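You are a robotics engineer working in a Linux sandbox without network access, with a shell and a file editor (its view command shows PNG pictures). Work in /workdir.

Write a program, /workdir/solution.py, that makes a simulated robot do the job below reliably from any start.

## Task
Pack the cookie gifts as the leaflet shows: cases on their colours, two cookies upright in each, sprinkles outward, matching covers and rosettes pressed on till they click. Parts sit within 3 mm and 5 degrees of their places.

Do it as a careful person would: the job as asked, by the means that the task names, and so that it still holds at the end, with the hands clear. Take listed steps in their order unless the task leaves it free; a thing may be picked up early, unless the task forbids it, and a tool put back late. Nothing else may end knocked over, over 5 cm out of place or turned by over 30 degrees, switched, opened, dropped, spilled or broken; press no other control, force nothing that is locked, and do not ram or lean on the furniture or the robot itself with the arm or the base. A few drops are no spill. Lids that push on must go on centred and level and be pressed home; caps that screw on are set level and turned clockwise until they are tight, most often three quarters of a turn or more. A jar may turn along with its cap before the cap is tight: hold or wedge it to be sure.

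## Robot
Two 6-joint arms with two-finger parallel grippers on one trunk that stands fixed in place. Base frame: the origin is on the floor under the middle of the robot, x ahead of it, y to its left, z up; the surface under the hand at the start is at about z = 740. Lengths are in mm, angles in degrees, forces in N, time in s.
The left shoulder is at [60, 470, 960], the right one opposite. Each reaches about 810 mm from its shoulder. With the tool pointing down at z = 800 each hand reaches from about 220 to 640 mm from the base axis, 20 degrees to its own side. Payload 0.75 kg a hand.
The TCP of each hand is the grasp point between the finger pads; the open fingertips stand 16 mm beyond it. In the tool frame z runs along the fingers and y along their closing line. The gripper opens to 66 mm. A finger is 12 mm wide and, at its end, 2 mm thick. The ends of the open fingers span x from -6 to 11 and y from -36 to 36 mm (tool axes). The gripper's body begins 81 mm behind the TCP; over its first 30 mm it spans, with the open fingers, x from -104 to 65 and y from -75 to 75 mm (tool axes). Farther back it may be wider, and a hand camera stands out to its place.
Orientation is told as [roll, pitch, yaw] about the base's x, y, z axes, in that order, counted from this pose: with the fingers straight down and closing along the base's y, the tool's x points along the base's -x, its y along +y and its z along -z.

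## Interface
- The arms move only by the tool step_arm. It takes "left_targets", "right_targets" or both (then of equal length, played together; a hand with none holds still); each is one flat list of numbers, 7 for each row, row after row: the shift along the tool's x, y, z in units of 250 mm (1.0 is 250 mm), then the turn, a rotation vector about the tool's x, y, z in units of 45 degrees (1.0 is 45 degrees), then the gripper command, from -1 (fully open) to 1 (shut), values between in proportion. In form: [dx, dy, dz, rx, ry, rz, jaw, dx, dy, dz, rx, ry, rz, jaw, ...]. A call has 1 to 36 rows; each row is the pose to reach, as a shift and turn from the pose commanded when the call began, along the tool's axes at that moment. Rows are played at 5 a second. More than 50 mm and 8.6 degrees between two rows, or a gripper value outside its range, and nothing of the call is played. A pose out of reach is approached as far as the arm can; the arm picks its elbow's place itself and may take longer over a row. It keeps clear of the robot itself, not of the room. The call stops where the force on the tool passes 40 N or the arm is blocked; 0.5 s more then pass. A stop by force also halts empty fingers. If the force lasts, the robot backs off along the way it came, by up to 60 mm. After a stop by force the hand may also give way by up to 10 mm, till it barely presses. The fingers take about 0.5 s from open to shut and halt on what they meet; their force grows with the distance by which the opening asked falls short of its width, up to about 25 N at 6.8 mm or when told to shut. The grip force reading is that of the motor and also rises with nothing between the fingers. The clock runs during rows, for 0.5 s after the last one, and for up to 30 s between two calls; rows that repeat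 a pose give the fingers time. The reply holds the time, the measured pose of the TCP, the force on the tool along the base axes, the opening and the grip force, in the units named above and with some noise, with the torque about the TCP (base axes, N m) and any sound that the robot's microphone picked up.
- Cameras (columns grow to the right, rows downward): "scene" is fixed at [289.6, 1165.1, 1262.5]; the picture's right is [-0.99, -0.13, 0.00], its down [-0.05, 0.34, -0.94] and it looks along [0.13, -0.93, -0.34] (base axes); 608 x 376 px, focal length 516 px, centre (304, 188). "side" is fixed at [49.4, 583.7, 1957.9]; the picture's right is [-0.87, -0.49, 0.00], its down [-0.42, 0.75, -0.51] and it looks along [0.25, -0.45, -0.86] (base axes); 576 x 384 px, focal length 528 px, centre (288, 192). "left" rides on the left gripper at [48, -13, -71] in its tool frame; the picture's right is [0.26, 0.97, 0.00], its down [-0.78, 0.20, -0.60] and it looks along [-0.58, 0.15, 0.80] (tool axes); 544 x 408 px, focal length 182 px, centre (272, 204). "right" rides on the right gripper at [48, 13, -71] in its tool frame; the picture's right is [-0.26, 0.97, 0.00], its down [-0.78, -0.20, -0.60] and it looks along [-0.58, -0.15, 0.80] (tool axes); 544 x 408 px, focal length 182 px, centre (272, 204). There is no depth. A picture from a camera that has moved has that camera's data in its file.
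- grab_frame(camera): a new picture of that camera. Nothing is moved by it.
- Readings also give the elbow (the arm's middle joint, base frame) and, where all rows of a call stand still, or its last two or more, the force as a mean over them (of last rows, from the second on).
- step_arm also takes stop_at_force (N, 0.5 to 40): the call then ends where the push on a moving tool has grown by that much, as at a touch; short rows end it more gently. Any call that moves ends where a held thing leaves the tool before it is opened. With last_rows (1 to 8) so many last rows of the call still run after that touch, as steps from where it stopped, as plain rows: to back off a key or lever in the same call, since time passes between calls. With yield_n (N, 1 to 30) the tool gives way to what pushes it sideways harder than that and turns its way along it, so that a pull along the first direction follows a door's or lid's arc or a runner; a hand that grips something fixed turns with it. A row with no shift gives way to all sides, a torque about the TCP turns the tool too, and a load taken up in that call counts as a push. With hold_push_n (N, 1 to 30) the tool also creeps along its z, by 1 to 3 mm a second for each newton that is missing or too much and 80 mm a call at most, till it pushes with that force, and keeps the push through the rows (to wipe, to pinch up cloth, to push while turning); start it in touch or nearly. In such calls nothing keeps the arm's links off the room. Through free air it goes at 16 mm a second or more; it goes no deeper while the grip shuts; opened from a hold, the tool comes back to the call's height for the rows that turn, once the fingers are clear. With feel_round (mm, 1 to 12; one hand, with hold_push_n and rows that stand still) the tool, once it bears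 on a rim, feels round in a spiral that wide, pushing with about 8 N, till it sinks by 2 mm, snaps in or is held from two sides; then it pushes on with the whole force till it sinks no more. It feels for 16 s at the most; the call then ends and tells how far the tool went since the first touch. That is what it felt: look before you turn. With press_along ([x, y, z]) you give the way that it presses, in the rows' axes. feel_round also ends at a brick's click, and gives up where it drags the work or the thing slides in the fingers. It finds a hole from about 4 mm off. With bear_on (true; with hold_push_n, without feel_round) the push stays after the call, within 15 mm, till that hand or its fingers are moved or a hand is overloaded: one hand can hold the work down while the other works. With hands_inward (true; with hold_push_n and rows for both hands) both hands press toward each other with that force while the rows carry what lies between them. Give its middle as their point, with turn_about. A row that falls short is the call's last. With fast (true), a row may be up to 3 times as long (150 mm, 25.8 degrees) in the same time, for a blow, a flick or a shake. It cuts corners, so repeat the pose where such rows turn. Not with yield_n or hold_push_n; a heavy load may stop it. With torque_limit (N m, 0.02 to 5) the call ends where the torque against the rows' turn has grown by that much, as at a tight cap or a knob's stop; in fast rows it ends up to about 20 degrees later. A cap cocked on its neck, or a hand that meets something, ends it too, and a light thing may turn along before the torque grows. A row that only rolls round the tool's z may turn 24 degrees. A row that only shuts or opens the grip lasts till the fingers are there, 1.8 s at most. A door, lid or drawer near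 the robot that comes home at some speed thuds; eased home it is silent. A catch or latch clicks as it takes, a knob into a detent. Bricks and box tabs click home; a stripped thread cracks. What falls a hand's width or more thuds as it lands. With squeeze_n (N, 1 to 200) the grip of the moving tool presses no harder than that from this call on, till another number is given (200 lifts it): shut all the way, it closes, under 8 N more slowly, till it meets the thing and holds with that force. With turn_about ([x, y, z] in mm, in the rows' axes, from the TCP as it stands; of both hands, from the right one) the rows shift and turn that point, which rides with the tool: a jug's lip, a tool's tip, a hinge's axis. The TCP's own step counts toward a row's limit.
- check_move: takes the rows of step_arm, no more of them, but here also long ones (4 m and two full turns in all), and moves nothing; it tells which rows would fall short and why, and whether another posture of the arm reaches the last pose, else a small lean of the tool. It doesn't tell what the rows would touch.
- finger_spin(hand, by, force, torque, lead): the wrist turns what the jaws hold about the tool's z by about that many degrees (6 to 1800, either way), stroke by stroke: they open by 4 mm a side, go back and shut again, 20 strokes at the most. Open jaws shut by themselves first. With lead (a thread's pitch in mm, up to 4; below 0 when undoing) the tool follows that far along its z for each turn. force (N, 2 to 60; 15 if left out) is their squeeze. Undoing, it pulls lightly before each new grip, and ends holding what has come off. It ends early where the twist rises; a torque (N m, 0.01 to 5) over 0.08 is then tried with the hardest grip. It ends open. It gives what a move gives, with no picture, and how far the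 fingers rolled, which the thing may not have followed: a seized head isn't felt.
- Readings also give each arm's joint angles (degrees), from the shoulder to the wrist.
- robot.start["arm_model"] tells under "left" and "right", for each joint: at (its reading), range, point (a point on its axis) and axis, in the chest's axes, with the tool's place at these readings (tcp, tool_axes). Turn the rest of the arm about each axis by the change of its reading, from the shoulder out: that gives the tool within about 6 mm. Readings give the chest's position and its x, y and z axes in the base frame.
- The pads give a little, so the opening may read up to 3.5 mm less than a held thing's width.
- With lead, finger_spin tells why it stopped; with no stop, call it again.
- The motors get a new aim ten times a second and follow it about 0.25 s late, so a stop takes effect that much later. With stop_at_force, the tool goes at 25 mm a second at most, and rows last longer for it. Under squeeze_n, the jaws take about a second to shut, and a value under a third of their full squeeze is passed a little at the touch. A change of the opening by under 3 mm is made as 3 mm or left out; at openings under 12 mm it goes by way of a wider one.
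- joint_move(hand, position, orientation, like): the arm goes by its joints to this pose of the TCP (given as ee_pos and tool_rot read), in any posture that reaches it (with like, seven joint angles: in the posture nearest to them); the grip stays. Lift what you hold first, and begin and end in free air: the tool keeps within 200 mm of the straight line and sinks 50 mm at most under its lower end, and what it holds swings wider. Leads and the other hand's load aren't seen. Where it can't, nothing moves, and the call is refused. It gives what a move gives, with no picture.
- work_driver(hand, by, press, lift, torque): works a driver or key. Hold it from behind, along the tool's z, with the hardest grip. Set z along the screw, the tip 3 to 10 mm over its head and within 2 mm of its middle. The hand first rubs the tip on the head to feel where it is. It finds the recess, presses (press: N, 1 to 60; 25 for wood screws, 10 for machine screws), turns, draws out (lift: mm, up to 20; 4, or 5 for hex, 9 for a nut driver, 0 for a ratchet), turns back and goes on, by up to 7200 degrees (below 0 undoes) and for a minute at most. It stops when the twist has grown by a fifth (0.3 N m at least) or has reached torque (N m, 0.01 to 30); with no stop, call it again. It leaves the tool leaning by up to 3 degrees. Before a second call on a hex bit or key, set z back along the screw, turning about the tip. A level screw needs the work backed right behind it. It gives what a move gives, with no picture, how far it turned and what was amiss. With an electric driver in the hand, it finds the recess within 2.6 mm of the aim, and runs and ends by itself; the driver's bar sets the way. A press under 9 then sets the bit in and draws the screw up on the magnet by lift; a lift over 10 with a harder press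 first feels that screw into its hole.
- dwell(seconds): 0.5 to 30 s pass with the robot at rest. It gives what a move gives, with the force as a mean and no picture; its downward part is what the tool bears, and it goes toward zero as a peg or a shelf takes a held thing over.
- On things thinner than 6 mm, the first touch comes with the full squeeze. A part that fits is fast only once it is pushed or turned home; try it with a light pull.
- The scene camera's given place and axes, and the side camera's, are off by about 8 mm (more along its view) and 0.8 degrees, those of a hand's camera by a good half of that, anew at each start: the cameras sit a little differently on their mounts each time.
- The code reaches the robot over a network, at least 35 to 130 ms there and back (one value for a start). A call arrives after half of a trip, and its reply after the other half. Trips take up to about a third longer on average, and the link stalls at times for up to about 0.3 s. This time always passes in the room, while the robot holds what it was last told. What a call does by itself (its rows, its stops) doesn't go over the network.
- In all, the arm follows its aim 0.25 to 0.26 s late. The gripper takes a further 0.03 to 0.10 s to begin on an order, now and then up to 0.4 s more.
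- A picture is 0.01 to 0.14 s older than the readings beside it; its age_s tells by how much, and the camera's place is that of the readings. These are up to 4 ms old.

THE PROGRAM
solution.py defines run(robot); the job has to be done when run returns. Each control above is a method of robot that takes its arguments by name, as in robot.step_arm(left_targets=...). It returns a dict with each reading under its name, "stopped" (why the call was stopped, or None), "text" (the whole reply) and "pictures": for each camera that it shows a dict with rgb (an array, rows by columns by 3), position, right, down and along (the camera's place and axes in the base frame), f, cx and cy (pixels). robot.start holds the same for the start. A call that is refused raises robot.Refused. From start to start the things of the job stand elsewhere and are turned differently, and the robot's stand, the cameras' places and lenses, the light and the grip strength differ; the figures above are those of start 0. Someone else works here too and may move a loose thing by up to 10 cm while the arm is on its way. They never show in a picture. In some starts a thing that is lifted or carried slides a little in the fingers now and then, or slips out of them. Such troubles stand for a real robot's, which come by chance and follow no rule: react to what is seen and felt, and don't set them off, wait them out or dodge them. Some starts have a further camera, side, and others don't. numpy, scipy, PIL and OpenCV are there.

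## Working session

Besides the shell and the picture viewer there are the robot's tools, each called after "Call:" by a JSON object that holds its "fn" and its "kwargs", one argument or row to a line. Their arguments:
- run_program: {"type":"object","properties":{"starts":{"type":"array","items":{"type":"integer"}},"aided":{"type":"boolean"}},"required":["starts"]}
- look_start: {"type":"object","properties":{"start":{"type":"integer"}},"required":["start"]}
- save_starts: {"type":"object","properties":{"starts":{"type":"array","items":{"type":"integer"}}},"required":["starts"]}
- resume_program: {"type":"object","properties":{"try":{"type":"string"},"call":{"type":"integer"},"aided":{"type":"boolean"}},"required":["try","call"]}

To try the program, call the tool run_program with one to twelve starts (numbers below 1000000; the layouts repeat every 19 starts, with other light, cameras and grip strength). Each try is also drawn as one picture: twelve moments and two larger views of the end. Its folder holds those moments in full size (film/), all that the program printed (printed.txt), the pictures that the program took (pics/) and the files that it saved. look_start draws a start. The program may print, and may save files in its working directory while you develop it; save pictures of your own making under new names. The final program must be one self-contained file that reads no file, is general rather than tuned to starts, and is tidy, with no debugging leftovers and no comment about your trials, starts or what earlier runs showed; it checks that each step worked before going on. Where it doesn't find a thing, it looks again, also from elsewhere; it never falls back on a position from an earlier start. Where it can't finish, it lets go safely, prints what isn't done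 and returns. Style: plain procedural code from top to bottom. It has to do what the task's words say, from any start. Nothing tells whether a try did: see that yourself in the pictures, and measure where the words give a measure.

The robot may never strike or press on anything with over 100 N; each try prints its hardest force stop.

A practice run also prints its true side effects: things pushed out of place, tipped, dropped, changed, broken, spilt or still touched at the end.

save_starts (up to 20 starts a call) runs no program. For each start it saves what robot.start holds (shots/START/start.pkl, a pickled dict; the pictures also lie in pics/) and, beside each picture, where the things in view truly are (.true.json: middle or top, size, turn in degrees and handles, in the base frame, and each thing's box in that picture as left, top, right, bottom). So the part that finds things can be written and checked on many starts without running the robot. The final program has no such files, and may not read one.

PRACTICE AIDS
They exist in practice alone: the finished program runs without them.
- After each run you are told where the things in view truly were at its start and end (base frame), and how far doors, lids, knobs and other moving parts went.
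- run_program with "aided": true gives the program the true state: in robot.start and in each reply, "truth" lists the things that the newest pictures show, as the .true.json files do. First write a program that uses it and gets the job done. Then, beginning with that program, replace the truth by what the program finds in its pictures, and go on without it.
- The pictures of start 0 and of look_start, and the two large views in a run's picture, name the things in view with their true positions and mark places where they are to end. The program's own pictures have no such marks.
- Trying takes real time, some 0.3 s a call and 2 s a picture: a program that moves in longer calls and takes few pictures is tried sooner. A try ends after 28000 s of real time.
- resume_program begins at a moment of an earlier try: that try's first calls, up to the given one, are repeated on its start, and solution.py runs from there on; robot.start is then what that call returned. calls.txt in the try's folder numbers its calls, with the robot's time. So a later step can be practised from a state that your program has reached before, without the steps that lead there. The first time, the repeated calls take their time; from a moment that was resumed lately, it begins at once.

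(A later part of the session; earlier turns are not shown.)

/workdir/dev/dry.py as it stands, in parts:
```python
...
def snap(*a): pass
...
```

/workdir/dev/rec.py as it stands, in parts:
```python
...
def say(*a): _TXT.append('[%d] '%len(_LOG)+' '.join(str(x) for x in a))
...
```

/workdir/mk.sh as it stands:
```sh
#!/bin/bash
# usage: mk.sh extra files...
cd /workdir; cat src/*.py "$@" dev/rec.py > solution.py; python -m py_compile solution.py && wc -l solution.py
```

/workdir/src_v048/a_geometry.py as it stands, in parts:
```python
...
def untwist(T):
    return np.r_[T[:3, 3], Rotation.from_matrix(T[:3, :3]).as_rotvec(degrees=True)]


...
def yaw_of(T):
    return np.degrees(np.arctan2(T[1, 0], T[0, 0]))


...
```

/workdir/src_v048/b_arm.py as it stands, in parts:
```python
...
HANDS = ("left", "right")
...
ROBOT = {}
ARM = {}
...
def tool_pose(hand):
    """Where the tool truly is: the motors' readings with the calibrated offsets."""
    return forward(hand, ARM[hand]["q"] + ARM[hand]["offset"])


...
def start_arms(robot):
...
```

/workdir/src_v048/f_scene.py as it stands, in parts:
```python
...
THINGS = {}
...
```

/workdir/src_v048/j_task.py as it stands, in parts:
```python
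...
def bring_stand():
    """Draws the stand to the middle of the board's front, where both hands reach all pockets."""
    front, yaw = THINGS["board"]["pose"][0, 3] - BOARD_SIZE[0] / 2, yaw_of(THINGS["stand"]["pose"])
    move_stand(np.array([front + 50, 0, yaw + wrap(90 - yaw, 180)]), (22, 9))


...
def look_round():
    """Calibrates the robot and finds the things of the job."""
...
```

Call:
{"fn": "run_program", "kwargs": {
  "starts": [129,130,131,132,133,134,135,137,138,139],
  "aided": false
}}

```text
start 129: the program ran to its end; ended at 1014 s after 689 calls; force stops 0; side effects: none; picture: runs/048_start129/film.png
truly, at the start (base frame, mm): gift display stand middle [485.0, -20.0, 758.0], turned -90.0 degrees; pink cookie case middle [343.0, -265.0, 760.0], turned -85.0 degrees; gift cookie middle [459.0, 210.0, 780.0], turned -90.0 degrees; gift cookie middle [459.0, -250.0, 780.0], turned -90.0 degrees; red cookie case middle [577.0, -13.0, 760.0], turned 92.0 degrees; gift cookie middle [495.0, 210.0, 780.0], turned -90.0 degrees; gift cookie middle [495.0, -250.0, 780.0], turned -90.0 degrees; teal cookie case middle [327.0, 14.0, 760.0], turned -90.0 degrees; gift cookie middle [531.0, 210.0, 780.0], turned -90.0 degrees; gift cookie middle [531.0, -250.0, 780.0], turned -90.0 degrees; pink striped cover middle [490.0, -475.0, 771.0], turned 45.0 degrees; gold rosette middle [365.0, 323.0, 755.0], turned -135.0 degrees; red striped cover middle [663.0, -368.0, 770.0], turned -102.0 degrees; gold rosette middle [681.0, 305.0, 747.0], turned -14.0 degrees; teal striped cover middle [365.0, -525.0, 766.0], turned 17.0 degrees; gold rosette middle [455.0, 317.0, 755.0], turned -174.0 degrees
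truly, at the end (base frame, mm): gift display stand middle [478.0, -16.0, 758.0], turned -86.0 degrees; pink cookie case middle [471.0, 75.0, 772.0], turned -86.0 degrees; gift cookie middle [457.0, 73.0, 791.0], turned -86.0 degrees; gift cookie middle [472.0, -110.0, 791.0], turned -86.0 degrees; red cookie case middle [477.0, -17.0, 772.0], turned 94.0 degrees; gift cookie middle [463.0, -18.0, 791.0], turned -86.0 degrees; gift cookie middle [490.0, -16.0, 791.0], turned 93.0 degrees; teal cookie case middle [485.0, -109.0, 772.0], turned -86.0 degrees; gift cookie middle [483.0, 75.0, 791.0], turned 94.0 degrees; gift cookie middle [498.0, -108.0, 791.0], turned 95.0 degrees; pink striped cover middle [471.0, 75.0, 803.0], turned 94.0 degrees; gold rosette middle [471.0, 75.0, 832.0], turned -177.0 degrees; red striped cover middle [477.0, -17.0, 803.0], turned -87.0 degrees; gold rosette middle [477.0, -17.0, 832.0], turned -41.0 degrees; teal striped cover middle [485.0, -109.0, 803.0], turned 95.0 degrees; gold rosette middle [485.0, -109.0, 832.0], turned 140.0 degrees
The pink gift is packed.
The red gift is packed.
The teal gift is packed.

start 130: the program ran to its end; ended at 901 s after 631 calls; force stops 0; side effects: none; picture: runs/048_start130/film.png
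truly, at the start (base frame, mm): gift display stand middle [491.0, -14.0, 758.0], turned -91.0 degrees; pink cookie case middle [328.0, -246.0, 760.0], turned -77.0 degrees; gift cookie middle [470.0, 217.0, 780.0], turned -91.0 degrees; gift cookie middle [460.0, -243.0, 780.0], turned -91.0 degrees; red cookie case middle [386.0, 205.0, 760.0], turned -1.0 degrees; gift cookie middle [506.0, 216.0, 780.0], turned -91.0 degrees; gift cookie middle [496.0, -244.0, 780.0], turned -91.0 degrees; teal cookie case middle [341.0, -13.0, 760.0], turned 103.0 degrees; gift cookie middle [542.0, 215.0, 780.0], turned -91.0 degrees; gift cookie middle [532.0, -245.0, 780.0], turned -91.0 degrees; pink striped cover middle [479.0, -442.0, 774.0], turned -14.0 degrees; gold rosette middle [638.0, 288.0, 755.0], turned -58.0 degrees; red striped cover middle [563.0, -380.0, 774.0], turned -91.0 degrees; gold rosette middle [362.0, 263.0, 755.0], turned -98.0 degrees; teal striped cover middle [650.0, -335.0, 772.0], turned 136.0 degrees; gold rosette middle [561.0, 292.0, 755.0], turned 73.0 degrees
truly, at the end (base frame, mm): gift display stand middle [486.0, -11.0, 758.0], turned -87.0 degrees; pink cookie case middle [482.0, 82.0, 772.0], turned -87.0 degrees; gift cookie middle [468.0, 81.0, 791.0], turned -87.0 degrees; gift cookie middle [478.0, -103.0, 791.0], turned -87.0 degrees; red cookie case middle [487.0, -12.0, 772.0], turned 93.0 degrees; gift cookie middle [472.0, -12.0, 791.0], turned -87.0 degrees; gift cookie middle [499.0, -11.0, 791.0], turned 93.0 degrees; teal cookie case middle [491.0, -102.0, 772.0], turned 93.0 degrees; gift cookie middle [495.0, 82.0, 791.0], turned 93.0 degrees; gift cookie middle [505.0, -101.0, 791.0], turned 93.0 degrees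; pink striped cover middle [482.0, 82.0, 803.0], turned -87.0 degrees; gold rosette middle [491.0, -102.0, 832.0], turned -132.0 degrees; red striped cover middle [487.0, -12.0, 803.0], turned -88.0 degrees; gold rosette middle [487.0, -12.0, 832.0], turned -88.0 degrees; teal striped cover middle [491.0, -102.0, 803.0], turned 93.0 degrees; gold rosette middle [482.0, 82.0, 832.0], turned 46.0 degrees
The pink gift is packed.
The red gift is packed.
The teal gift is packed.

start 131: the program ran to its end; ended at 899 s after 633 calls; force stops 0; side effects: none; picture: runs/048_start131/film.png
truly, at the start (base frame, mm): gift display stand middle [481.0, -8.0, 758.0], turned -90.0 degrees; pink cookie case middle [359.0, -227.0, 760.0], turned -27.0 degrees; gift cookie middle [455.0, 222.0, 780.0], turned -90.0 degrees; gift cookie middle [454.0, -238.0, 780.0], turned -90.0 degrees; red cookie case middle [360.0, 4.0, 760.0], turned 117.0 degrees; gift cookie middle [491.0, 222.0, 780.0], turned -90.0 degrees; gift cookie middle [490.0, -238.0, 780.0], turned -90.0 degrees; teal cookie case middle [603.0, -25.0, 760.0], turned 118.0 degrees; gift cookie middle [527.0, 222.0, 780.0], turned -90.0 degrees; gift cookie middle [526.0, -238.0, 780.0], turned -90.0 degrees; pink striped cover middle [516.0, -344.0, 774.0], turned -34.0 degrees; gold rosette middle [502.0, 327.0, 755.0], turned -27.0 degrees; red striped cover middle [652.0, -311.0, 771.0], turned -30.0 degrees; gold rosette middle [321.0, 272.0, 755.0], turned 130.0 degrees; teal striped cover middle [347.0, -378.0, 774.0], turned 57.0 degrees; gold rosette middle [299.0, 363.0, 755.0], turned 85.0 degrees
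truly, at the end (base frame, mm): gift display stand middle [477.0, -7.0, 758.0], turned -87.0 degrees; pink cookie case middle [471.0, 85.0, 772.0], turned -86.0 degrees; gift cookie middle [459.0, 84.0, 791.0], turned -86.0 degrees; gift cookie middle [469.0, -101.0, 791.0], turned -87.0 degrees; red cookie case middle [477.0, -7.0, 772.0], turned 93.0 degrees; gift cookie middle [463.0, -7.0, 791.0], turned -87.0 degrees; gift cookie middle [490.0, -6.0, 791.0], turned 93.0 degrees; teal cookie case middle [483.0, -99.0, 772.0], turned 93.0 degrees; gift cookie middle [484.0, 86.0, 791.0], turned 94.0 degrees; gift cookie middle [496.0, -98.0, 791.0], turned 93.0 degrees; pink striped cover middle [471.0, 85.0, 803.0], turned -86.0 degrees; gold rosette middle [483.0, -99.0, 832.0], turned -87.0 degrees; red striped cover middle [477.0, -7.0, 803.0], turned 93.0 degrees; gold rosette middle [477.0, -7.0, 832.0], turned 137.0 degrees; teal striped cover middle [483.0, -99.0, 803.0], turned 93.0 degrees; gold rosette middle [471.0, 85.0, 832.0], turned 49.0 degrees
The pink gift is packed.
The red gift is packed.
The teal gift is packed.

start 132: the program ran to its end; ended at 927 s after 645 calls; force stops 0; side effects: none; picture: runs/048_start132/film.png
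truly, at the start (base frame, mm): gift display stand middle [540.0, 18.0, 758.0], turned -111.0 degrees; pink cookie case middle [324.0, -236.0, 760.0], turned -111.0 degrees; gift cookie middle [453.0, 257.0, 780.0], turned -90.0 degrees; gift cookie middle [453.0, -203.0, 780.0], turned -90.0 degrees; red cookie case middle [607.0, 226.0, 760.0], turned -15.0 degrees; gift cookie middle [489.0, 257.0, 780.0], turned -90.0 degrees; gift cookie middle [489.0, -203.0, 780.0], turned -90.0 degrees; teal cookie case middle [306.0, 37.0, 760.0], turned -77.0 degrees; gift cookie middle [525.0, 257.0, 780.0], turned -90.0 degrees; gift cookie middle [525.0, -203.0, 780.0], turned -90.0 degrees; pink striped cover middle [580.0, -339.0, 774.0], turned -173.0 degrees; gold rosette middle [302.0, 394.0, 755.0], turned 143.0 degrees; red striped cover middle [496.0, -432.0, 771.0], turned -67.0 degrees; gold rosette middle [348.0, 322.0, 755.0], turned -167.0 degrees; teal striped cover middle [339.0, -390.0, 774.0], turned 130.0 degrees; gold rosette middle [486.0, 382.0, 755.0], turned 18.0 degrees
truly, at the end (base frame, mm): gift display stand middle [528.0, 25.0, 758.0], turned -105.0 degrees; pink cookie case middle [551.0, 114.0, 772.0], turned -104.0 degrees; gift cookie middle [538.0, 117.0, 791.0], turned -105.0 degrees; gift cookie middle [490.0, -60.0, 791.0], turned -107.0 degrees; red cookie case middle [527.0, 26.0, 772.0], turned -105.0 degrees; gift cookie middle [539.0, 24.0, 791.0], turned 75.0 degrees; gift cookie middle [514.0, 30.0, 791.0], turned -106.0 degrees; teal cookie case middle [504.0, -64.0, 772.0], turned -107.0 degrees; gift cookie middle [564.0, 111.0, 791.0], turned 76.0 degrees; gift cookie middle [516.0, -70.0, 791.0], turned 73.0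 degrees; pink striped cover middle [551.0, 114.0, 803.0], turned -104.0 degrees; gold rosette middle [551.0, 114.0, 832.0], turned 76.0 degrees; red striped cover middle [527.0, 26.0, 803.0], turned -105.0 degrees; gold rosette middle [527.0, 26.0, 832.0], turned 120.0 degrees; teal striped cover middle [504.0, -64.0, 803.0], turned 74.0 degrees; gold rosette middle [504.0, -64.0, 832.0], turned -61.0 degrees
Trouble: the teal case has moved.
The pink gift is packed.
The red gift is packed.
The teal gift is packed.

start 133: the program ran to its end; ended at 940 s after 685 calls; force stops 0; side effects: none; picture: runs/048_start133/film.png
truly, at the start (base frame, mm): gift display stand middle [485.0, -20.0, 758.0], turned -90.0 degrees; pink cookie case middle [310.0, -136.0, 760.0], turned 87.0 degrees; gift cookie middle [459.0, 210.0, 780.0], turned -90.0 degrees; gift cookie middle [459.0, -250.0, 780.0], turned -90.0 degrees; red cookie case middle [583.0, -55.0, 760.0], turned -116.0 degrees; gift cookie middle [495.0, 210.0, 780.0], turned -90.0 degrees; gift cookie middle [495.0, -250.0, 780.0], turned -90.0 degrees; teal cookie case middle [387.0, 66.0, 760.0], turned -29.0 degrees; gift cookie middle [531.0, 210.0, 780.0], turned -90.0 degrees; gift cookie middle [531.0, -250.0, 780.0], turned -90.0 degrees; pink striped cover middle [592.0, -382.0, 774.0], turned -45.0 degrees; gold rosette middle [628.0, 270.0, 755.0], turned -71.0 degrees; red striped cover middle [345.0, -309.0, 774.0], turned -42.0 degrees; gold rosette middle [334.0, 349.0, 755.0], turned 25.0 degrees; teal striped cover middle [317.0, -407.0, 774.0], turned -73.0 degrees; gold rosette middle [377.0, 269.0, 755.0], turned 8.0 degrees
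truly, at the end (base frame, mm): gift display stand middle [482.0, -19.0, 758.0], turned -86.0 degrees; pink cookie case middle [476.0, 72.0, 772.0], turned -86.0 degrees; gift cookie middle [463.0, 69.0, 791.0], turned -85.0 degrees; gift cookie middle [476.0, -112.0, 791.0], turned -87.0 degrees; red cookie case middle [481.0, -20.0, 772.0], turned -86.0 degrees; gift cookie middle [467.0, -22.0, 791.0], turned -86.0 degrees; gift cookie middle [494.0, -19.0, 791.0], turned 94.0 degrees; teal cookie case middle [488.0, -112.0, 772.0], turned 93.0 degrees; gift cookie middle [490.0, 73.0, 791.0], turned 95.0 degrees; gift cookie middle [502.0, -110.0, 791.0], turned 93.0 degrees; pink striped cover middle [476.0, 72.0, 803.0], turned 95.0 degrees; gold rosette middle [488.0, -112.0, 832.0], turned -130.0 degrees; red striped cover middle [481.0, -20.0, 803.0], turned -86.0 degrees; gold rosette middle [476.0, 72.0, 832.0], turned 5.0 degrees; teal striped cover middle [488.0, -112.0, 803.0], turned -86.0 degrees; gold rosette middle [481.0, -20.0, 832.0], turned 5.0 degrees
Trouble: stopped in row 30 (left hand): the held thing left the tool; the commanded pose is now the measured one.
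The pink gift is packed.
The red gift is packed.
The teal gift is packed.

start 134: the program ran to its end; ended at 1277 s after 646 calls; force stops 0; side effects: none; picture: runs/048_start134/film.png
truly, at the start (base frame, mm): gift display stand middle [544.0, 103.0, 758.0], turned 114.0 degrees; pink cookie case middle [307.0, -10.0, 760.0], turned 78.0 degrees; gift cookie middle [459.0, 310.0, 780.0], turned -90.0 degrees; gift cookie middle [459.0, -150.0, 780.0], turned -90.0 degrees; red cookie case middle [356.0, 209.0, 760.0], turned -170.0 degrees; gift cookie middle [495.0, 310.0, 780.0], turned -90.0 degrees; gift cookie middle [495.0, -150.0, 780.0], turned -90.0 degrees; teal cookie case middle [379.0, 107.0, 760.0], turned 125.0 degrees; gift cookie middle [531.0, 310.0, 780.0], turned -90.0 degrees; gift cookie middle [531.0, -150.0, 780.0], turned -90.0 degrees; pink striped cover middle [448.0, -349.0, 774.0], turned 90.0 degrees; gold rosette middle [348.0, 350.0, 755.0], turned -16.0 degrees; red striped cover middle [603.0, -236.0, 774.0], turned -16.0 degrees; gold rosette middle [646.0, 468.0, 752.0], turned -41.0 degrees; teal striped cover middle [322.0, -337.0, 774.0], turned 40.0 degrees; gold rosette middle [626.0, 346.0, 755.0], turned 20.0 degrees
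truly, at the end (base frame, mm): gift display stand middle [545.0, 104.0, 758.0], turned 114.0 degrees; pink cookie case middle [308.0, -9.0, 760.0], turned 78.0 degrees; gift cookie middle [460.0, 311.0, 780.0], turned -90.0 degrees; gift cookie middle [460.0, -149.0, 780.0], turned -90.0 degrees; red cookie case middle [357.0, 210.0, 760.0], turned -170.0 degrees; gift cookie middle [496.0, 311.0, 780.0], turned -90.0 degrees; gift cookie middle [496.0, -149.0, 780.0], turned -90.0 degrees; teal cookie case middle [380.0, 108.0, 760.0], turned 124.0 degrees; gift cookie middle [532.0, 311.0, 780.0], turned -90.0 degrees; gift cookie middle [532.0, -149.0, 780.0], turned -90.0 degrees; pink striped cover middle [449.0, -348.0, 774.0], turned 90.0 degrees; gold rosette middle [349.0, 351.0, 755.0], turned -17.0 degrees; red striped cover middle [604.0, -235.0, 774.0], turned -16.0 degrees; gold rosette middle [647.0, 469.0, 752.0], turned -42.0 degrees; teal striped cover middle [323.0, -336.0, 774.0], turned 40.0 degrees; gold rosette middle [627.0, 347.0, 755.0], turned 20.0 degrees
Trouble: the pink case has moved.
Trouble: the fingers missed the pink case.
Trouble: the fingers missed the pink case.
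Trouble: the pink case has moved.
Trouble: the fingers missed the pink case.
Trouble: the pink case has moved.
Trouble: the fingers missed the pink case.
Trouble: the pink case has moved.
Trouble: the fingers missed the pink case.
Trouble: the pink case has moved.
Trouble: the fingers missed the pink case.
Trouble: the pink case has moved.
Trouble: the fingers missed the pink case.
Trouble: the pink case has moved.
Trouble: the fingers missed the pink case.
Trouble: the pink case has moved.
Trouble: the fingers missed the pink case.
Trouble: the pink case has moved.
Trouble: the fingers missed the pink case.
Trouble: the pink case has moved.
Trouble: the fingers missed the pink case.
Trouble: the pink case has moved.
Trouble: the fingers missed the pink case.
Trouble: the pink case has moved.
Trouble: the fingers missed the pink case.
Trouble: the pink case has moved.
Trouble: the fingers missed the pink case.
Trouble: the pink case has moved.
Trouble: the fingers missed the pink case.
Trouble: the pink case has moved.
Trouble: the fingers missed the pink case.
Trouble: the pink case has moved.
Trouble: the fingers missed the pink case.
Trouble: the pink case has moved.
Trouble: the fingers missed the pink case.
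Trouble: the pink case has moved.
Trouble: the fingers missed the pink case.
Trouble: the pink case has moved.
Trouble: the fingers missed the pink case.
Trouble: the pink case has moved.
Trouble: the fingers missed the pink case.
Trouble: the pink case has moved.
Not done: the pink gift lacks its case, cookie, cookie, cover, rosette.
Not done: the red gift lacks its case, cookie, cookie, cover, rosette.
Not done: the teal gift lacks its case, cookie, cookie, cover, rosette.

start 135: the program ran to its end; ended at 960 s after 674 calls; force stops 0; side effects: none; picture: runs/048_start135/film.png
truly, at the start (base frame, mm): gift display stand middle [482.0, -92.0, 758.0], turned -89.0 degrees; pink cookie case middle [316.0, -189.0, 760.0], turned -121.0 degrees; gift cookie middle [453.0, 137.0, 780.0], turned -89.0 degrees; gift cookie middle [460.0, -323.0, 780.0], turned -89.0 degrees; red cookie case middle [581.0, -12.0, 760.0], turned -91.0 degrees; gift cookie middle [489.0, 138.0, 780.0], turned -89.0 degrees; gift cookie middle [496.0, -322.0, 780.0], turned -89.0 degrees; teal cookie case middle [330.0, -83.0, 760.0], turned 104.0 degrees; gift cookie middle [525.0, 138.0, 780.0], turned -89.0 degrees; gift cookie middle [532.0, -322.0, 780.0], turned -89.0 degrees; pink striped cover middle [486.0, -549.0, 771.0], turned 87.0 degrees; gold rosette middle [495.0, 233.0, 755.0], turned 5.0 degrees; red striped cover middle [656.0, -437.0, 772.0], turned -170.0 degrees; gold rosette middle [507.0, 296.0, 755.0], turned 96.0 degrees; teal striped cover middle [344.0, -413.0, 774.0], turned 62.0 degrees; gold rosette middle [299.0, 292.0, 755.0], turned 21.0 degrees
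truly, at the end (base frame, mm): gift display stand middle [478.0, -84.0, 758.0], turned -86.0 degrees; pink cookie case middle [471.0, 8.0, 772.0], turned 94.0 degrees; gift cookie middle [456.0, 7.0, 791.0], turned -86.0 degrees; gift cookie middle [469.0, -178.0, 791.0], turned -87.0 degrees; red cookie case middle [479.0, -85.0, 772.0], turned -86.0 degrees; gift cookie middle [464.0, -85.0, 791.0], turned -86.0 degrees; gift cookie middle [492.0, -84.0, 791.0], turned 93.0 degrees; teal cookie case middle [483.0, -177.0, 772.0], turned 93.0 degrees; gift cookie middle [484.0, 8.0, 791.0], turned 94.0 degrees; gift cookie middle [496.0, -176.0, 791.0], turned 93.0 degrees; pink striped cover middle [471.0, 8.0, 803.0], turned 94.0 degrees; gold rosette middle [483.0, -177.0, 832.0], turned 2.0 degrees; red striped cover middle [479.0, -85.0, 803.0], turned -87.0 degrees; gold rosette middle [471.0, 8.0, 832.0], turned 49.0 degrees; teal striped cover middle [483.0, -177.0, 803.0], turned 93.0 degrees; gold rosette middle [479.0, -85.0, 832.0], turned 4.0 degrees
Trouble: the teal case has moved.
Trouble: the teal case has moved.
The pink gift is packed.
The red gift is packed.
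The teal gift is packed.

start 137: the program ran to its end; ended at 955 s after 670 calls; force stops 0; side effects: none; picture: runs/048_start137/film.png
truly, at the start (base frame, mm): gift display stand middle [533.0, 63.0, 758.0], turned 83.0 degrees; pink cookie case middle [335.0, -3.0, 760.0], turned 89.0 degrees; gift cookie middle [459.0, 310.0, 780.0], turned -90.0 degrees; gift cookie middle [459.0, -150.0, 780.0], turned -90.0 degrees; red cookie case middle [384.0, 261.0, 760.0], turned 132.0 degrees; gift cookie middle [495.0, 310.0, 780.0], turned -90.0 degrees; gift cookie middle [495.0, -150.0, 780.0], turned -90.0 degrees; teal cookie case middle [388.0, 127.0, 760.0], turned 34.0 degrees; gift cookie middle [531.0, 310.0, 780.0], turned -90.0 degrees; gift cookie middle [531.0, -150.0, 780.0], turned -90.0 degrees; pink striped cover middle [322.0, -342.0, 774.0], turned 88.0 degrees; gold rosette middle [297.0, 346.0, 755.0], turned -1.0 degrees; red striped cover middle [665.0, -307.0, 771.0], turned 120.0 degrees; gold rosette middle [630.0, 444.0, 755.0], turned -159.0 degrees; teal striped cover middle [386.0, -246.0, 774.0], turned 113.0 degrees; gold rosette middle [444.0, 432.0, 755.0], turned -164.0 degrees
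truly, at the end (base frame, mm): gift display stand middle [522.0, 56.0, 758.0], turned 78.0 degrees; pink cookie case middle [501.0, -35.0, 772.0], turned 78.0 degrees; gift cookie middle [529.0, 149.0, 791.0], turned -101.0 degrees; gift cookie middle [487.0, -33.0, 791.0], turned -102.0 degrees; red cookie case middle [522.0, 57.0, 772.0], turned 78.0 degrees; gift cookie middle [535.0, 55.0, 791.0], turned 78.0 degrees; gift cookie middle [508.0, 59.0, 791.0], turned -102.0 degrees; teal cookie case middle [541.0, 146.0, 772.0], turned -101.0 degrees; gift cookie middle [556.0, 144.0, 791.0], turned 79.0 degrees; gift cookie middle [514.0, -37.0, 791.0], turned 79.0 degrees; pink striped cover middle [501.0, -35.0, 803.0], turned 78.0 degrees; gold rosette middle [541.0, 146.0, 832.0], turned -58.0 degrees; red striped cover middle [522.0, 57.0, 803.0], turned 78.0 degrees; gold rosette middle [522.0, 57.0, 832.0], turned 123.0 degrees; teal striped cover middle [541.0, 146.0, 803.0], turned 79.0 degrees; gold rosette middle [501.0, -35.0, 832.0], turned 124.0 degrees
The pink gift is packed.
The red gift is packed.
The teal gift is packed.

start 138: the program ran to its end; ended at 953 s after 656 calls; force stops 0; side effects: none; picture: runs/048_start138/film.png
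truly, at the start (base frame, mm): gift display stand middle [485.0, -20.0, 758.0], turned -90.0 degrees; pink cookie case middle [582.0, -57.0, 760.0], turned -13.0 degrees; gift cookie middle [459.0, 210.0, 780.0], turned -90.0 degrees; gift cookie middle [459.0, -250.0, 780.0], turned -90.0 degrees; red cookie case middle [349.0, 219.0, 760.0], turned 129.0 degrees; gift cookie middle [495.0, 210.0, 780.0], turned -90.0 degrees; gift cookie middle [495.0, -250.0, 780.0], turned -90.0 degrees; teal cookie case middle [387.0, -47.0, 760.0], turned 38.0 degrees; gift cookie middle [531.0, 210.0, 780.0], turned -90.0 degrees; gift cookie middle [531.0, -250.0, 780.0], turned -90.0 degrees; pink striped cover middle [473.0, -476.0, 770.0], turned 179.0 degrees; gold rosette middle [631.0, 325.0, 755.0], turned 133.0 degrees; red striped cover middle [667.0, -284.0, 770.0], turned -80.0 degrees; gold rosette middle [484.0, 310.0, 755.0], turned -113.0 degrees; teal striped cover middle [306.0, -362.0, 774.0], turned 97.0 degrees; gold rosette middle [645.0, 262.0, 752.0], turned -161.0 degrees
truly, at the end (base frame, mm): gift display stand middle [485.0, -20.0, 758.0], turned -87.0 degrees; pink cookie case middle [479.0, 71.0, 772.0], turned 93.0 degrees; gift cookie middle [465.0, 70.0, 791.0], turned -87.0 degrees; gift cookie middle [476.0, -114.0, 791.0], turned -87.0 degrees; red cookie case middle [485.0, -20.0, 772.0], turned 93.0 degrees; gift cookie middle [472.0, -22.0, 791.0], turned -87.0 degrees; gift cookie middle [499.0, -21.0, 791.0], turned 92.0 degrees; teal cookie case middle [491.0, -112.0, 772.0], turned 93.0 degrees; gift cookie middle [492.0, 73.0, 791.0], turned 93.0 degrees; gift cookie middle [504.0, -112.0, 791.0], turned 92.0 degrees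; pink striped cover middle [479.0, 71.0, 803.0], turned 94.0 degrees; gold rosette middle [491.0, -112.0, 832.0], turned 93.0 degrees; red striped cover middle [485.0, -20.0, 803.0], turned -86.0 degrees; gold rosette middle [479.0, 71.0, 832.0], turned -131.0 degrees; teal striped cover middle [491.0, -112.0, 803.0], turned 93.0 degrees; gold rosette middle [485.0, -20.0, 832.0], turned -145.0 degrees
The pink gift is packed.
The red gift is packed.
The teal gift is packed.

start 139: the program ran to its end; ended at 843 s after 578 calls; force stops 0; side effects: none; picture: runs/048_start139/film.png
truly, at the start (base frame, mm): gift display stand middle [491.0, -22.0, 758.0], turned -89.0 degrees; pink cookie case middle [351.0, -278.0, 760.0], turned 77.0 degrees; gift cookie middle [460.0, 208.0, 780.0], turned -89.0 degrees; gift cookie middle [470.0, -252.0, 780.0], turned -89.0 degrees; red cookie case middle [333.0, 218.0, 760.0], turned 43.0 degrees; gift cookie middle [496.0, 208.0, 780.0], turned -89.0 degrees; gift cookie middle [506.0, -252.0, 780.0], turned -89.0 degrees; teal cookie case middle [594.0, 76.0, 760.0], turned 69.0 degrees; gift cookie middle [532.0, 209.0, 780.0], turned -89.0 degrees; gift cookie middle [542.0, -251.0, 780.0], turned -89.0 degrees; pink striped cover middle [379.0, -374.0, 774.0], turned -82.0 degrees; gold rosette middle [352.0, 318.0, 755.0], turned 29.0 degrees; red striped cover middle [627.0, -295.0, 774.0], turned 154.0 degrees; gold rosette middle [609.0, 249.0, 755.0], turned -157.0 degrees; teal striped cover middle [349.0, -479.0, 770.0], turned 174.0 degrees; gold rosette middle [626.0, 337.0, 755.0], turned -45.0 degrees
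truly, at the end (base frame, mm): gift display stand middle [485.0, -20.0, 758.0], turned -85.0 degrees; pink cookie case middle [476.0, 71.0, 772.0], turned 95.0 degrees; gift cookie middle [462.0, 69.0, 791.0], turned -84.0 degrees; gift cookie middle [481.0, -115.0, 791.0], turned -85.0 degrees; red cookie case middle [485.0, -20.0, 772.0], turned 95.0 degrees; gift cookie middle [470.0, -21.0, 791.0], turned -85.0 degrees; gift cookie middle [497.0, -21.0, 791.0], turned 95.0 degrees; teal cookie case middle [494.0, -112.0, 772.0], turned 95.0 degrees; gift cookie middle [489.0, 72.0, 791.0], turned 96.0 degrees; gift cookie middle [507.0, -111.0, 791.0], turned 96.0 degrees; pink striped cover middle [476.0, 71.0, 803.0], turned -85.0 degrees; gold rosette middle [476.0, 71.0, 832.0], turned 5.0 degrees; red striped cover middle [485.0, -20.0, 803.0], turned -84.0 degrees; gold rosette middle [485.0, -20.0, 832.0], turned -175.0 degrees; teal striped cover middle [494.0, -112.0, 803.0], turned -84.0 degrees; gold rosette middle [494.0, -112.0, 832.0], turned -130.0 degrees
Trouble: the teal case has moved.
Trouble: the teal case has moved.
Trouble: a pose is out of reach.
The pink gift is packed.
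The red gift is packed.
The teal gift is packed.
```

```bash
cd /workdir; cp solution.py tmp/final_048.py; ls runs/048_start134; ls runs/048_start134/pics | grep png | head -60 | tr '\n' ' '; head -70 runs/048_start134/calls.txt | cut -c1-160
```

```text
calls.txt
film
film.png
pics
printed.txt
solution.py
000_left.png 000_right.png 000_scene.png 000_side.png 007_left.png 010_left.png 012_left.png 015_left.png 017_left.png 020_left.png 025_right.png 028_right.png 030_right.png 033_right.png 035_right.png 038_right.png 042_right.png 048_right.png 051_right.png 064_right.png 068_right.png 071_right.png 075_right.png 077_right.png 091_left.png 094_left.png 098_left.png 103_right.png 109_right.png 111_right.png 126_left.png 129_left.png 132_left.png 137_right.png 139_right.png 145_right.png 147_right.png 161_left.png 164_left.png 167_left.png 172_right.png 178_right.png 180_right.png 192_left.png 195_left.png 198_left.png 203_right.png 205_right.png 211_right.png 213_right.png 227_left.png 230_left.png 233_left.png 238_right.png 243_right.png 245_right.png 259_left.png 262_left.png 266_left.png 270_right.png 1 0.8 s joint_move
2 1.6 s joint_move
3 2.5 s step_arm
4 5.5 s step_arm
5 8.6 s step_arm
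6 8.7 s grab_frame
7 12.3 s step_arm
8 12.5 s grab_frame
9 15.0 s step_arm
10 15.1 s grab_frame
11 18.2 s step_arm
12 18.3 s grab_frame
13 22.6 s step_arm
14 22.7 s grab_frame
15 25.0 s step_arm
16 25.1 s grab_frame
17 26.0 s step_arm
18 31.2 s step_arm
19 35.9 s step_arm
20 36.0 s grab_frame
21 39.7 s step_arm
22 39.9 s grab_frame
23 42.3 s step_arm
24 42.4 s grab_frame
25 45.5 s step_arm
26 45.6 s grab_frame
27 49.8 s step_arm
28 50.0 s grab_frame
29 52.2 s step_arm
30 52.4 s grab_frame
31 82.8 s step_arm
32 86.1 s step_arm
33 86.2 s grab_frame
34 87.2 s step_arm
35 89.0 s step_arm
36 91.7 s step_arm
37 93.5 s step_arm
38 93.7 s grab_frame
39 95.4 s step_arm
40 95.5 s grab_frame
41 97.3 s step_arm
42 98.5 s step_arm
43 99.8 s step_arm
44 100.8 s step_arm
45 101.9 s step_arm
46 102.9 s step_arm
47 103.7 s step_arm
48 106.4 s step_arm
49 110.8 s step_arm
50 111.6 s step_arm
51 111.8 s grab_frame
52 115.6 s step_arm
53 116.4 s step_arm
54 116.6 s grab_frame
55 120.4 s step_arm
56 121.3 s step_arm
57 121.4 s grab_frame
58 127.8 s step_arm
59 131.5 s step_arm
60 131.6 s grab_frame
61 133.2 s step_arm
62 133.3 s grab_frame
63 135.1 s step_arm
64 136.3 s step_arm
65 137.6 s step_arm
66 138.6 s step_arm
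67 139.6 s step_arm
68 140.5 s step_arm
69 143.1 s step_arm
70 147.4 s step_arm
```

View /workdir/runs/048_start134/film.png

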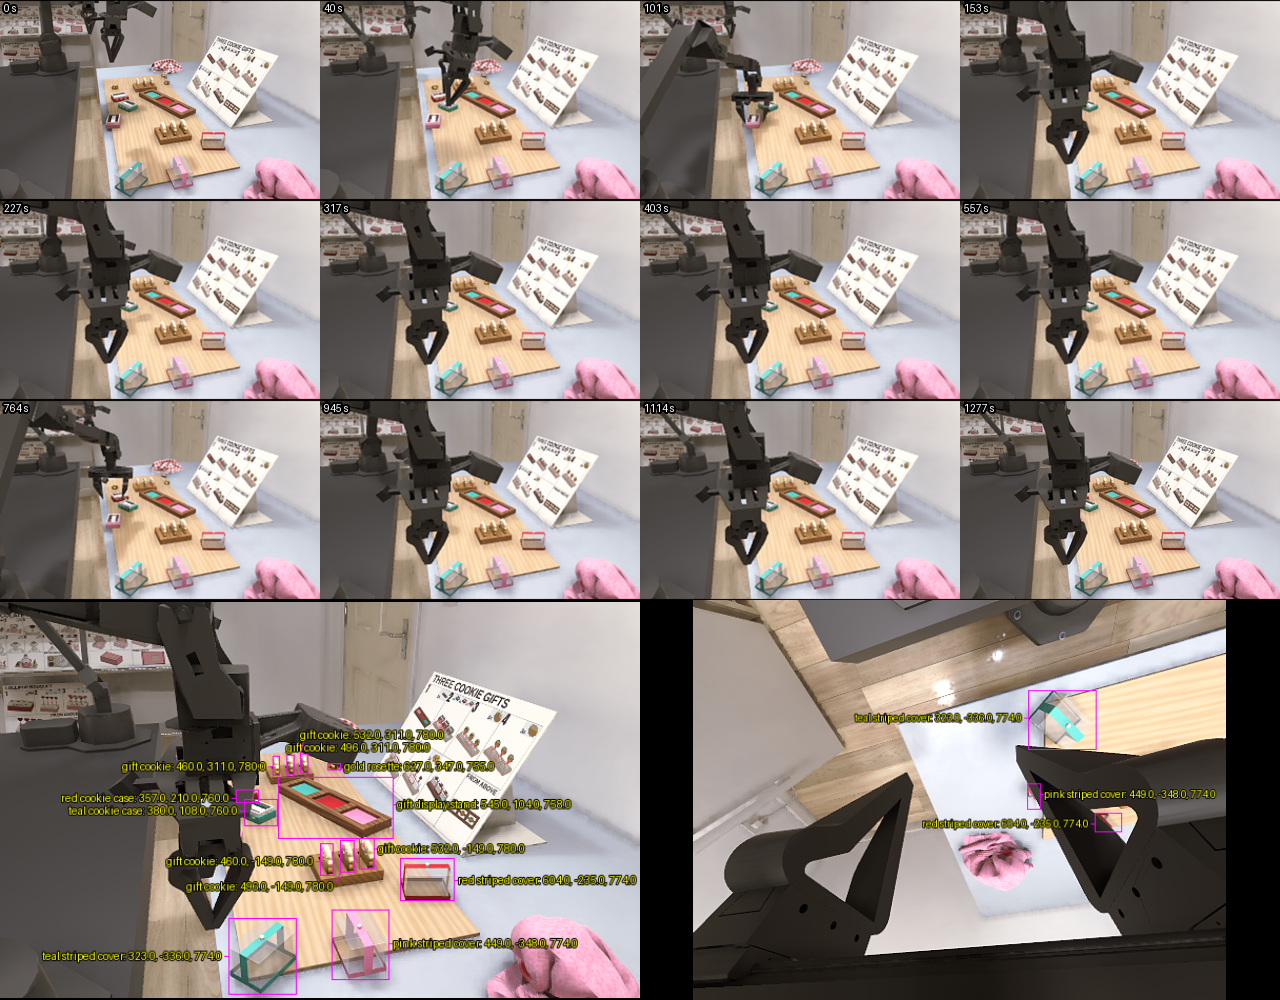

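```bash
cd /workdir && cat runs/048_start134/pics/048_right.json; echo; python - <<'E'
import cv2,numpy as np
ims=[cv2.imread(f'runs/048_start134/pics/{n}.png') for n in ('042_right','048_right','051_right','064_right','068_right','071_right','075_right','077_right','091_left')]
cv2.imwrite('tmp/m.png',np.vstack([np.hstack(ims[:3]),np.hstack(ims[3:6]),np.hstack(ims[6:])]))
E
sed -n 1,60p src/h_survey.py
```

```text
{"position": [289.5, -24.3, 877.2], "right": [-0.9121, 0.4078, -0.0416], "down": [0.3278, 0.7865, 0.5233], "along": [0.2461, 0.4636, -0.8511], "f": 182.5, "cx": 272.0, "cy": 204.0, "age_s": 0.031}


# ---------------------------------------------------------------- looking for things

# Where the left hand looks from: position, yaw, lean and the way it leans. The right hand mirrors it.
SURVEY = ((430, 200, 990, 60, 10, 0), (330, 330, 1000, 0, -10, 0), (540, 420, 1000, 0, 12, 0),
          (440, 120, 1010, 0, 3, -40), (540, 100, 960, -85, 20, -40), (400, 60, 980, -120, 5, -50))


def survey(lift=0.0):
    """Views of the whole table from both hands."""
    views = []
    for hand in HANDS:
        s = SIDE[hand]
        if load_of(hand):
            continue
        set_jaw(hand, OPEN)
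        for x, y, z, yaw, lean, toward in SURVEY:
            travel(hand, raised(hand, leaning(x, s * y, z + lift, s * yaw, lean, s * toward), 0))
            views.append(look(hand))
    return views


def look_over(spot):
    """Views of a spot from the nearer free hand."""
    hand, views = min(HANDS, key=lambda h: (bool(load_of(h)), -SIDE[h] * spot[1])), []
    toward = np.degrees(np.arctan2(*(spot[:2] - SHOULDER[hand][:2])[::-1]))
    for yaw in (-80, 0, 80):
        goal = raised(hand, leaning(max(spot[0], 260), spot[1], BOARD_Z + 170, toward + yaw, 5, toward), 0)
        if not yaw or reachable(hand, goal, spare=0.5):
            travel(hand, goal)
            set_jaw(hand, OPEN)
            views.append(look(hand))
    return views


def calibrate(views):
    """Calibrates cameras, arms and colours on the fingers and the board."""
    own = {hand: [view for view in views if view["hand"] == hand] for hand in HANDS}
    for hand in HANDS:
        calibrate_mount(hand, own[hand])
    board = add_thing("board", "board", board_shape(), level(450, 20, BOARD_Z, 0))
    for radii in ((90, 90, 60, 60, 40, 40, 25, 15), (15, 8, 4, 2.5)):
        calibrate_arms(views, [board], radii, (40, 80, 0.01, 0, 0, 2))
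    for hand in HANDS:
        gain = BOARD_COLOUR / np.median([board_colour(view, board) for view in own[hand]], 0)
        ARM[hand]["gain"] = ARM[hand]["gain"] * gain
        for view in own[hand]:
            view["image"] *= gain.astype(np.float32)


def fit_anywhere(views, thing):
    for count in (3, 20):
        fit = thorough_fit(views, thing, candidates(views, thing, THINGS["board"]["pose"][:2, 3], (260, 560), count))
        if convincing(fit):
            break
    return fit


def find_anywhere(views, *things):
```

View /workdir/tmp/m.png

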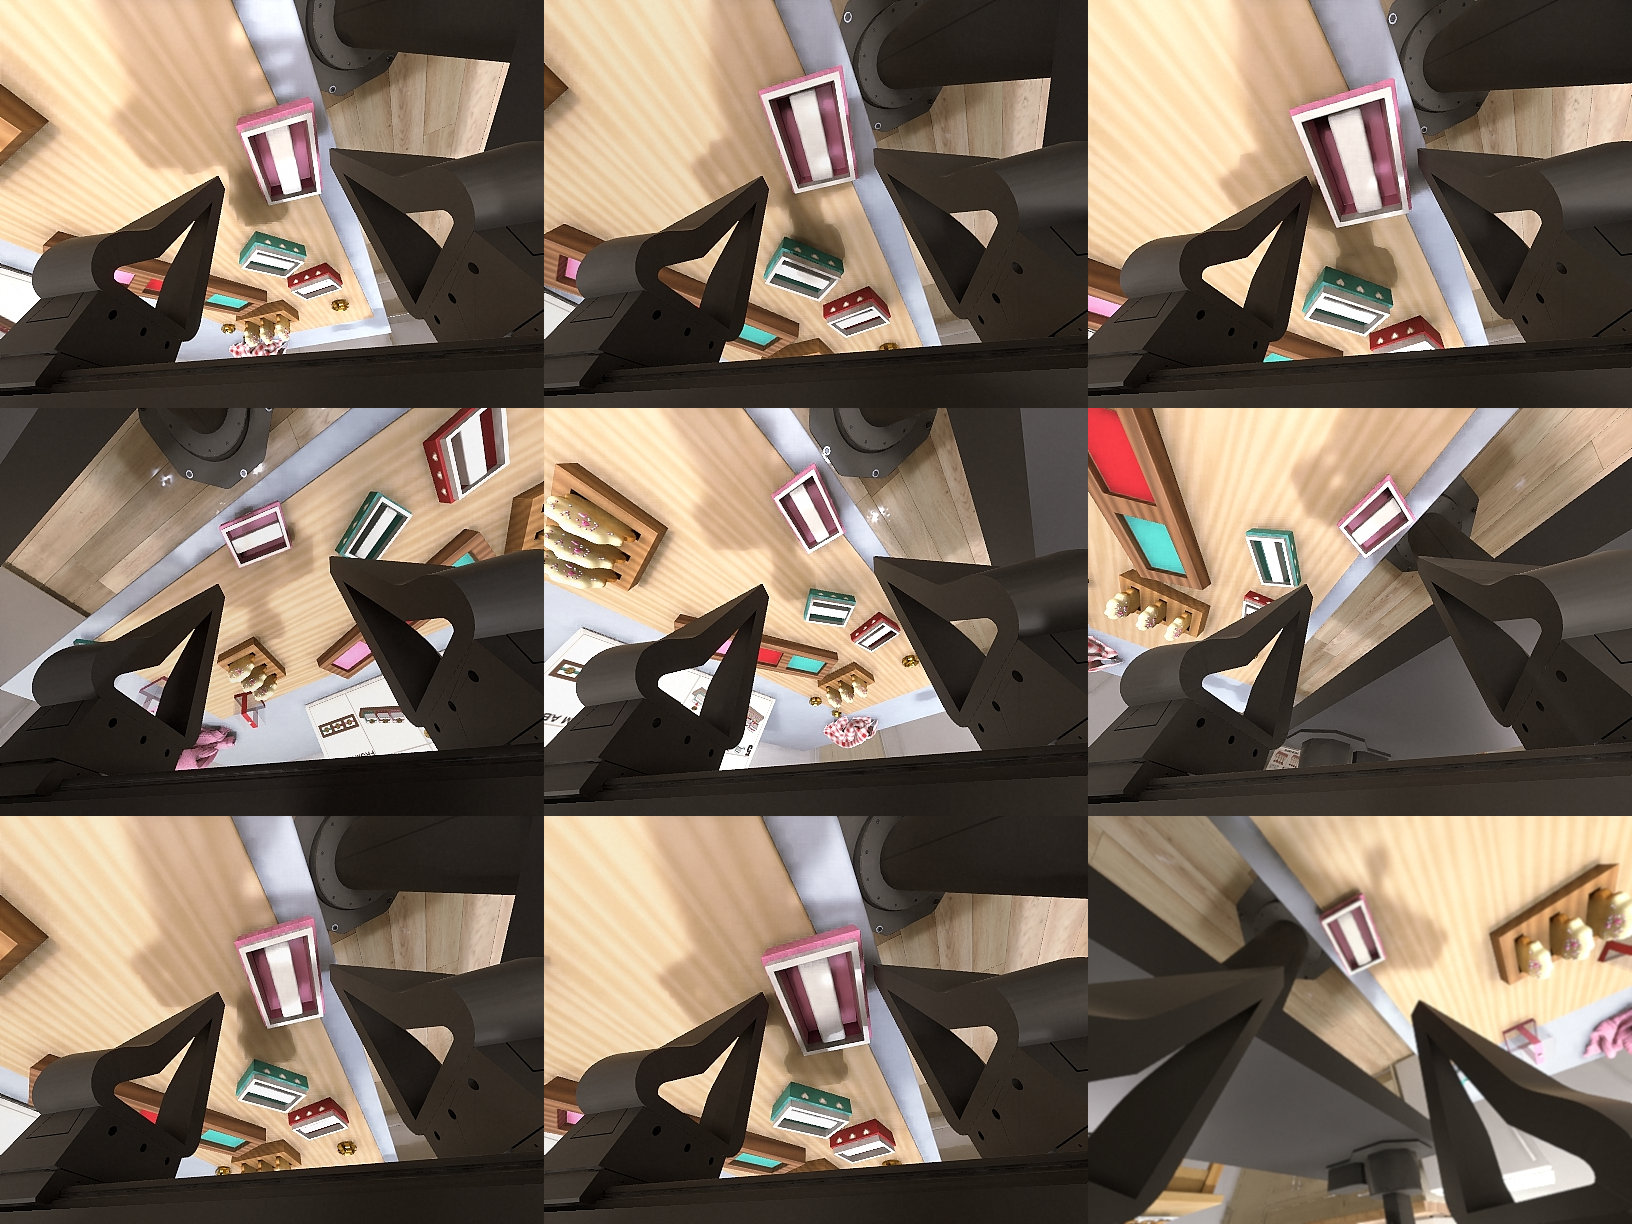

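```bash
cd /workdir && cat > dev/x19.py <<'E'
def run(robot):
    start_arms(robot); look_round(); snap(0)
    for hand in HANDS: say(hand, ARM[hand]['offset'], untwist(ARM[hand]['mount']))
    for t in THINGS.values(): say(t['name'], t['pose'][:3,3].round(1), round(yaw_of(t['pose'])))
    try: bring_stand()
    except Trouble as e: say('TROUBLE', e)
    say(tool_pose('right')); say(ROBOT['truth'])
E
./mk.sh dev/x19.py
```

```text
2263 solution.py
```

Call:
{"fn": "run_program", "kwargs": {
  "starts": [134],
  "aided": true
}}

```text
start 134: the program ran to its end; ended at 185 s after 94 calls; force stops 0; side effects: none; picture: runs/049_start134/film.png
truly, at the start (base frame, mm): gift display stand middle [544.0, 103.0, 758.0], turned 114.0 degrees; pink cookie case middle [307.0, -10.0, 760.0], turned 78.0 degrees; gift cookie middle [459.0, 310.0, 780.0], turned -90.0 degrees; gift cookie middle [459.0, -150.0, 780.0], turned -90.0 degrees; red cookie case middle [356.0, 209.0, 760.0], turned -170.0 degrees; gift cookie middle [495.0, 310.0, 780.0], turned -90.0 degrees; gift cookie middle [495.0, -150.0, 780.0], turned -90.0 degrees; teal cookie case middle [379.0, 107.0, 760.0], turned 125.0 degrees; gift cookie middle [531.0, 310.0, 780.0], turned -90.0 degrees; gift cookie middle [531.0, -150.0, 780.0], turned -90.0 degrees; pink striped cover middle [448.0, -349.0, 774.0], turned 90.0 degrees; gold rosette middle [348.0, 350.0, 755.0], turned -16.0 degrees; red striped cover middle [603.0, -236.0, 774.0], turned -16.0 degrees; gold rosette middle [646.0, 468.0, 752.0], turned -41.0 degrees; teal striped cover middle [322.0, -337.0, 774.0], turned 40.0 degrees; gold rosette middle [626.0, 346.0, 755.0], turned 20.0 degrees
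truly, at the end (base frame, mm): gift display stand middle [352.0, 4.0, 758.0], turned 94.0 degrees; pink cookie case middle [339.0, -223.0, 760.0], turned 78.0 degrees; gift cookie middle [459.0, 310.0, 780.0], turned -90.0 degrees; gift cookie middle [459.0, -150.0, 780.0], turned -90.0 degrees; red cookie case middle [340.0, 281.0, 760.0], turned -170.0 degrees; gift cookie middle [495.0, 310.0, 780.0], turned -90.0 degrees; gift cookie middle [495.0, -150.0, 780.0], turned -90.0 degrees; teal cookie case middle [339.0, 421.0, 760.0], turned -175.0 degrees; gift cookie middle [531.0, 310.0, 780.0], turned -90.0 degrees; gift cookie middle [531.0, -150.0, 780.0], turned -90.0 degrees; pink striped cover middle [448.0, -349.0, 774.0], turned 90.0 degrees; gold rosette middle [348.0, 350.0, 755.0], turned -16.0 degrees; red striped cover middle [603.0, -236.0, 774.0], turned -16.0 degrees; gold rosette middle [646.0, 468.0, 752.0], turned -41.0 degrees; teal striped cover middle [322.0, -337.0, 774.0], turned 40.0 degrees; gold rosette middle [626.0, 346.0, 755.0], turned 20.0 degrees
```

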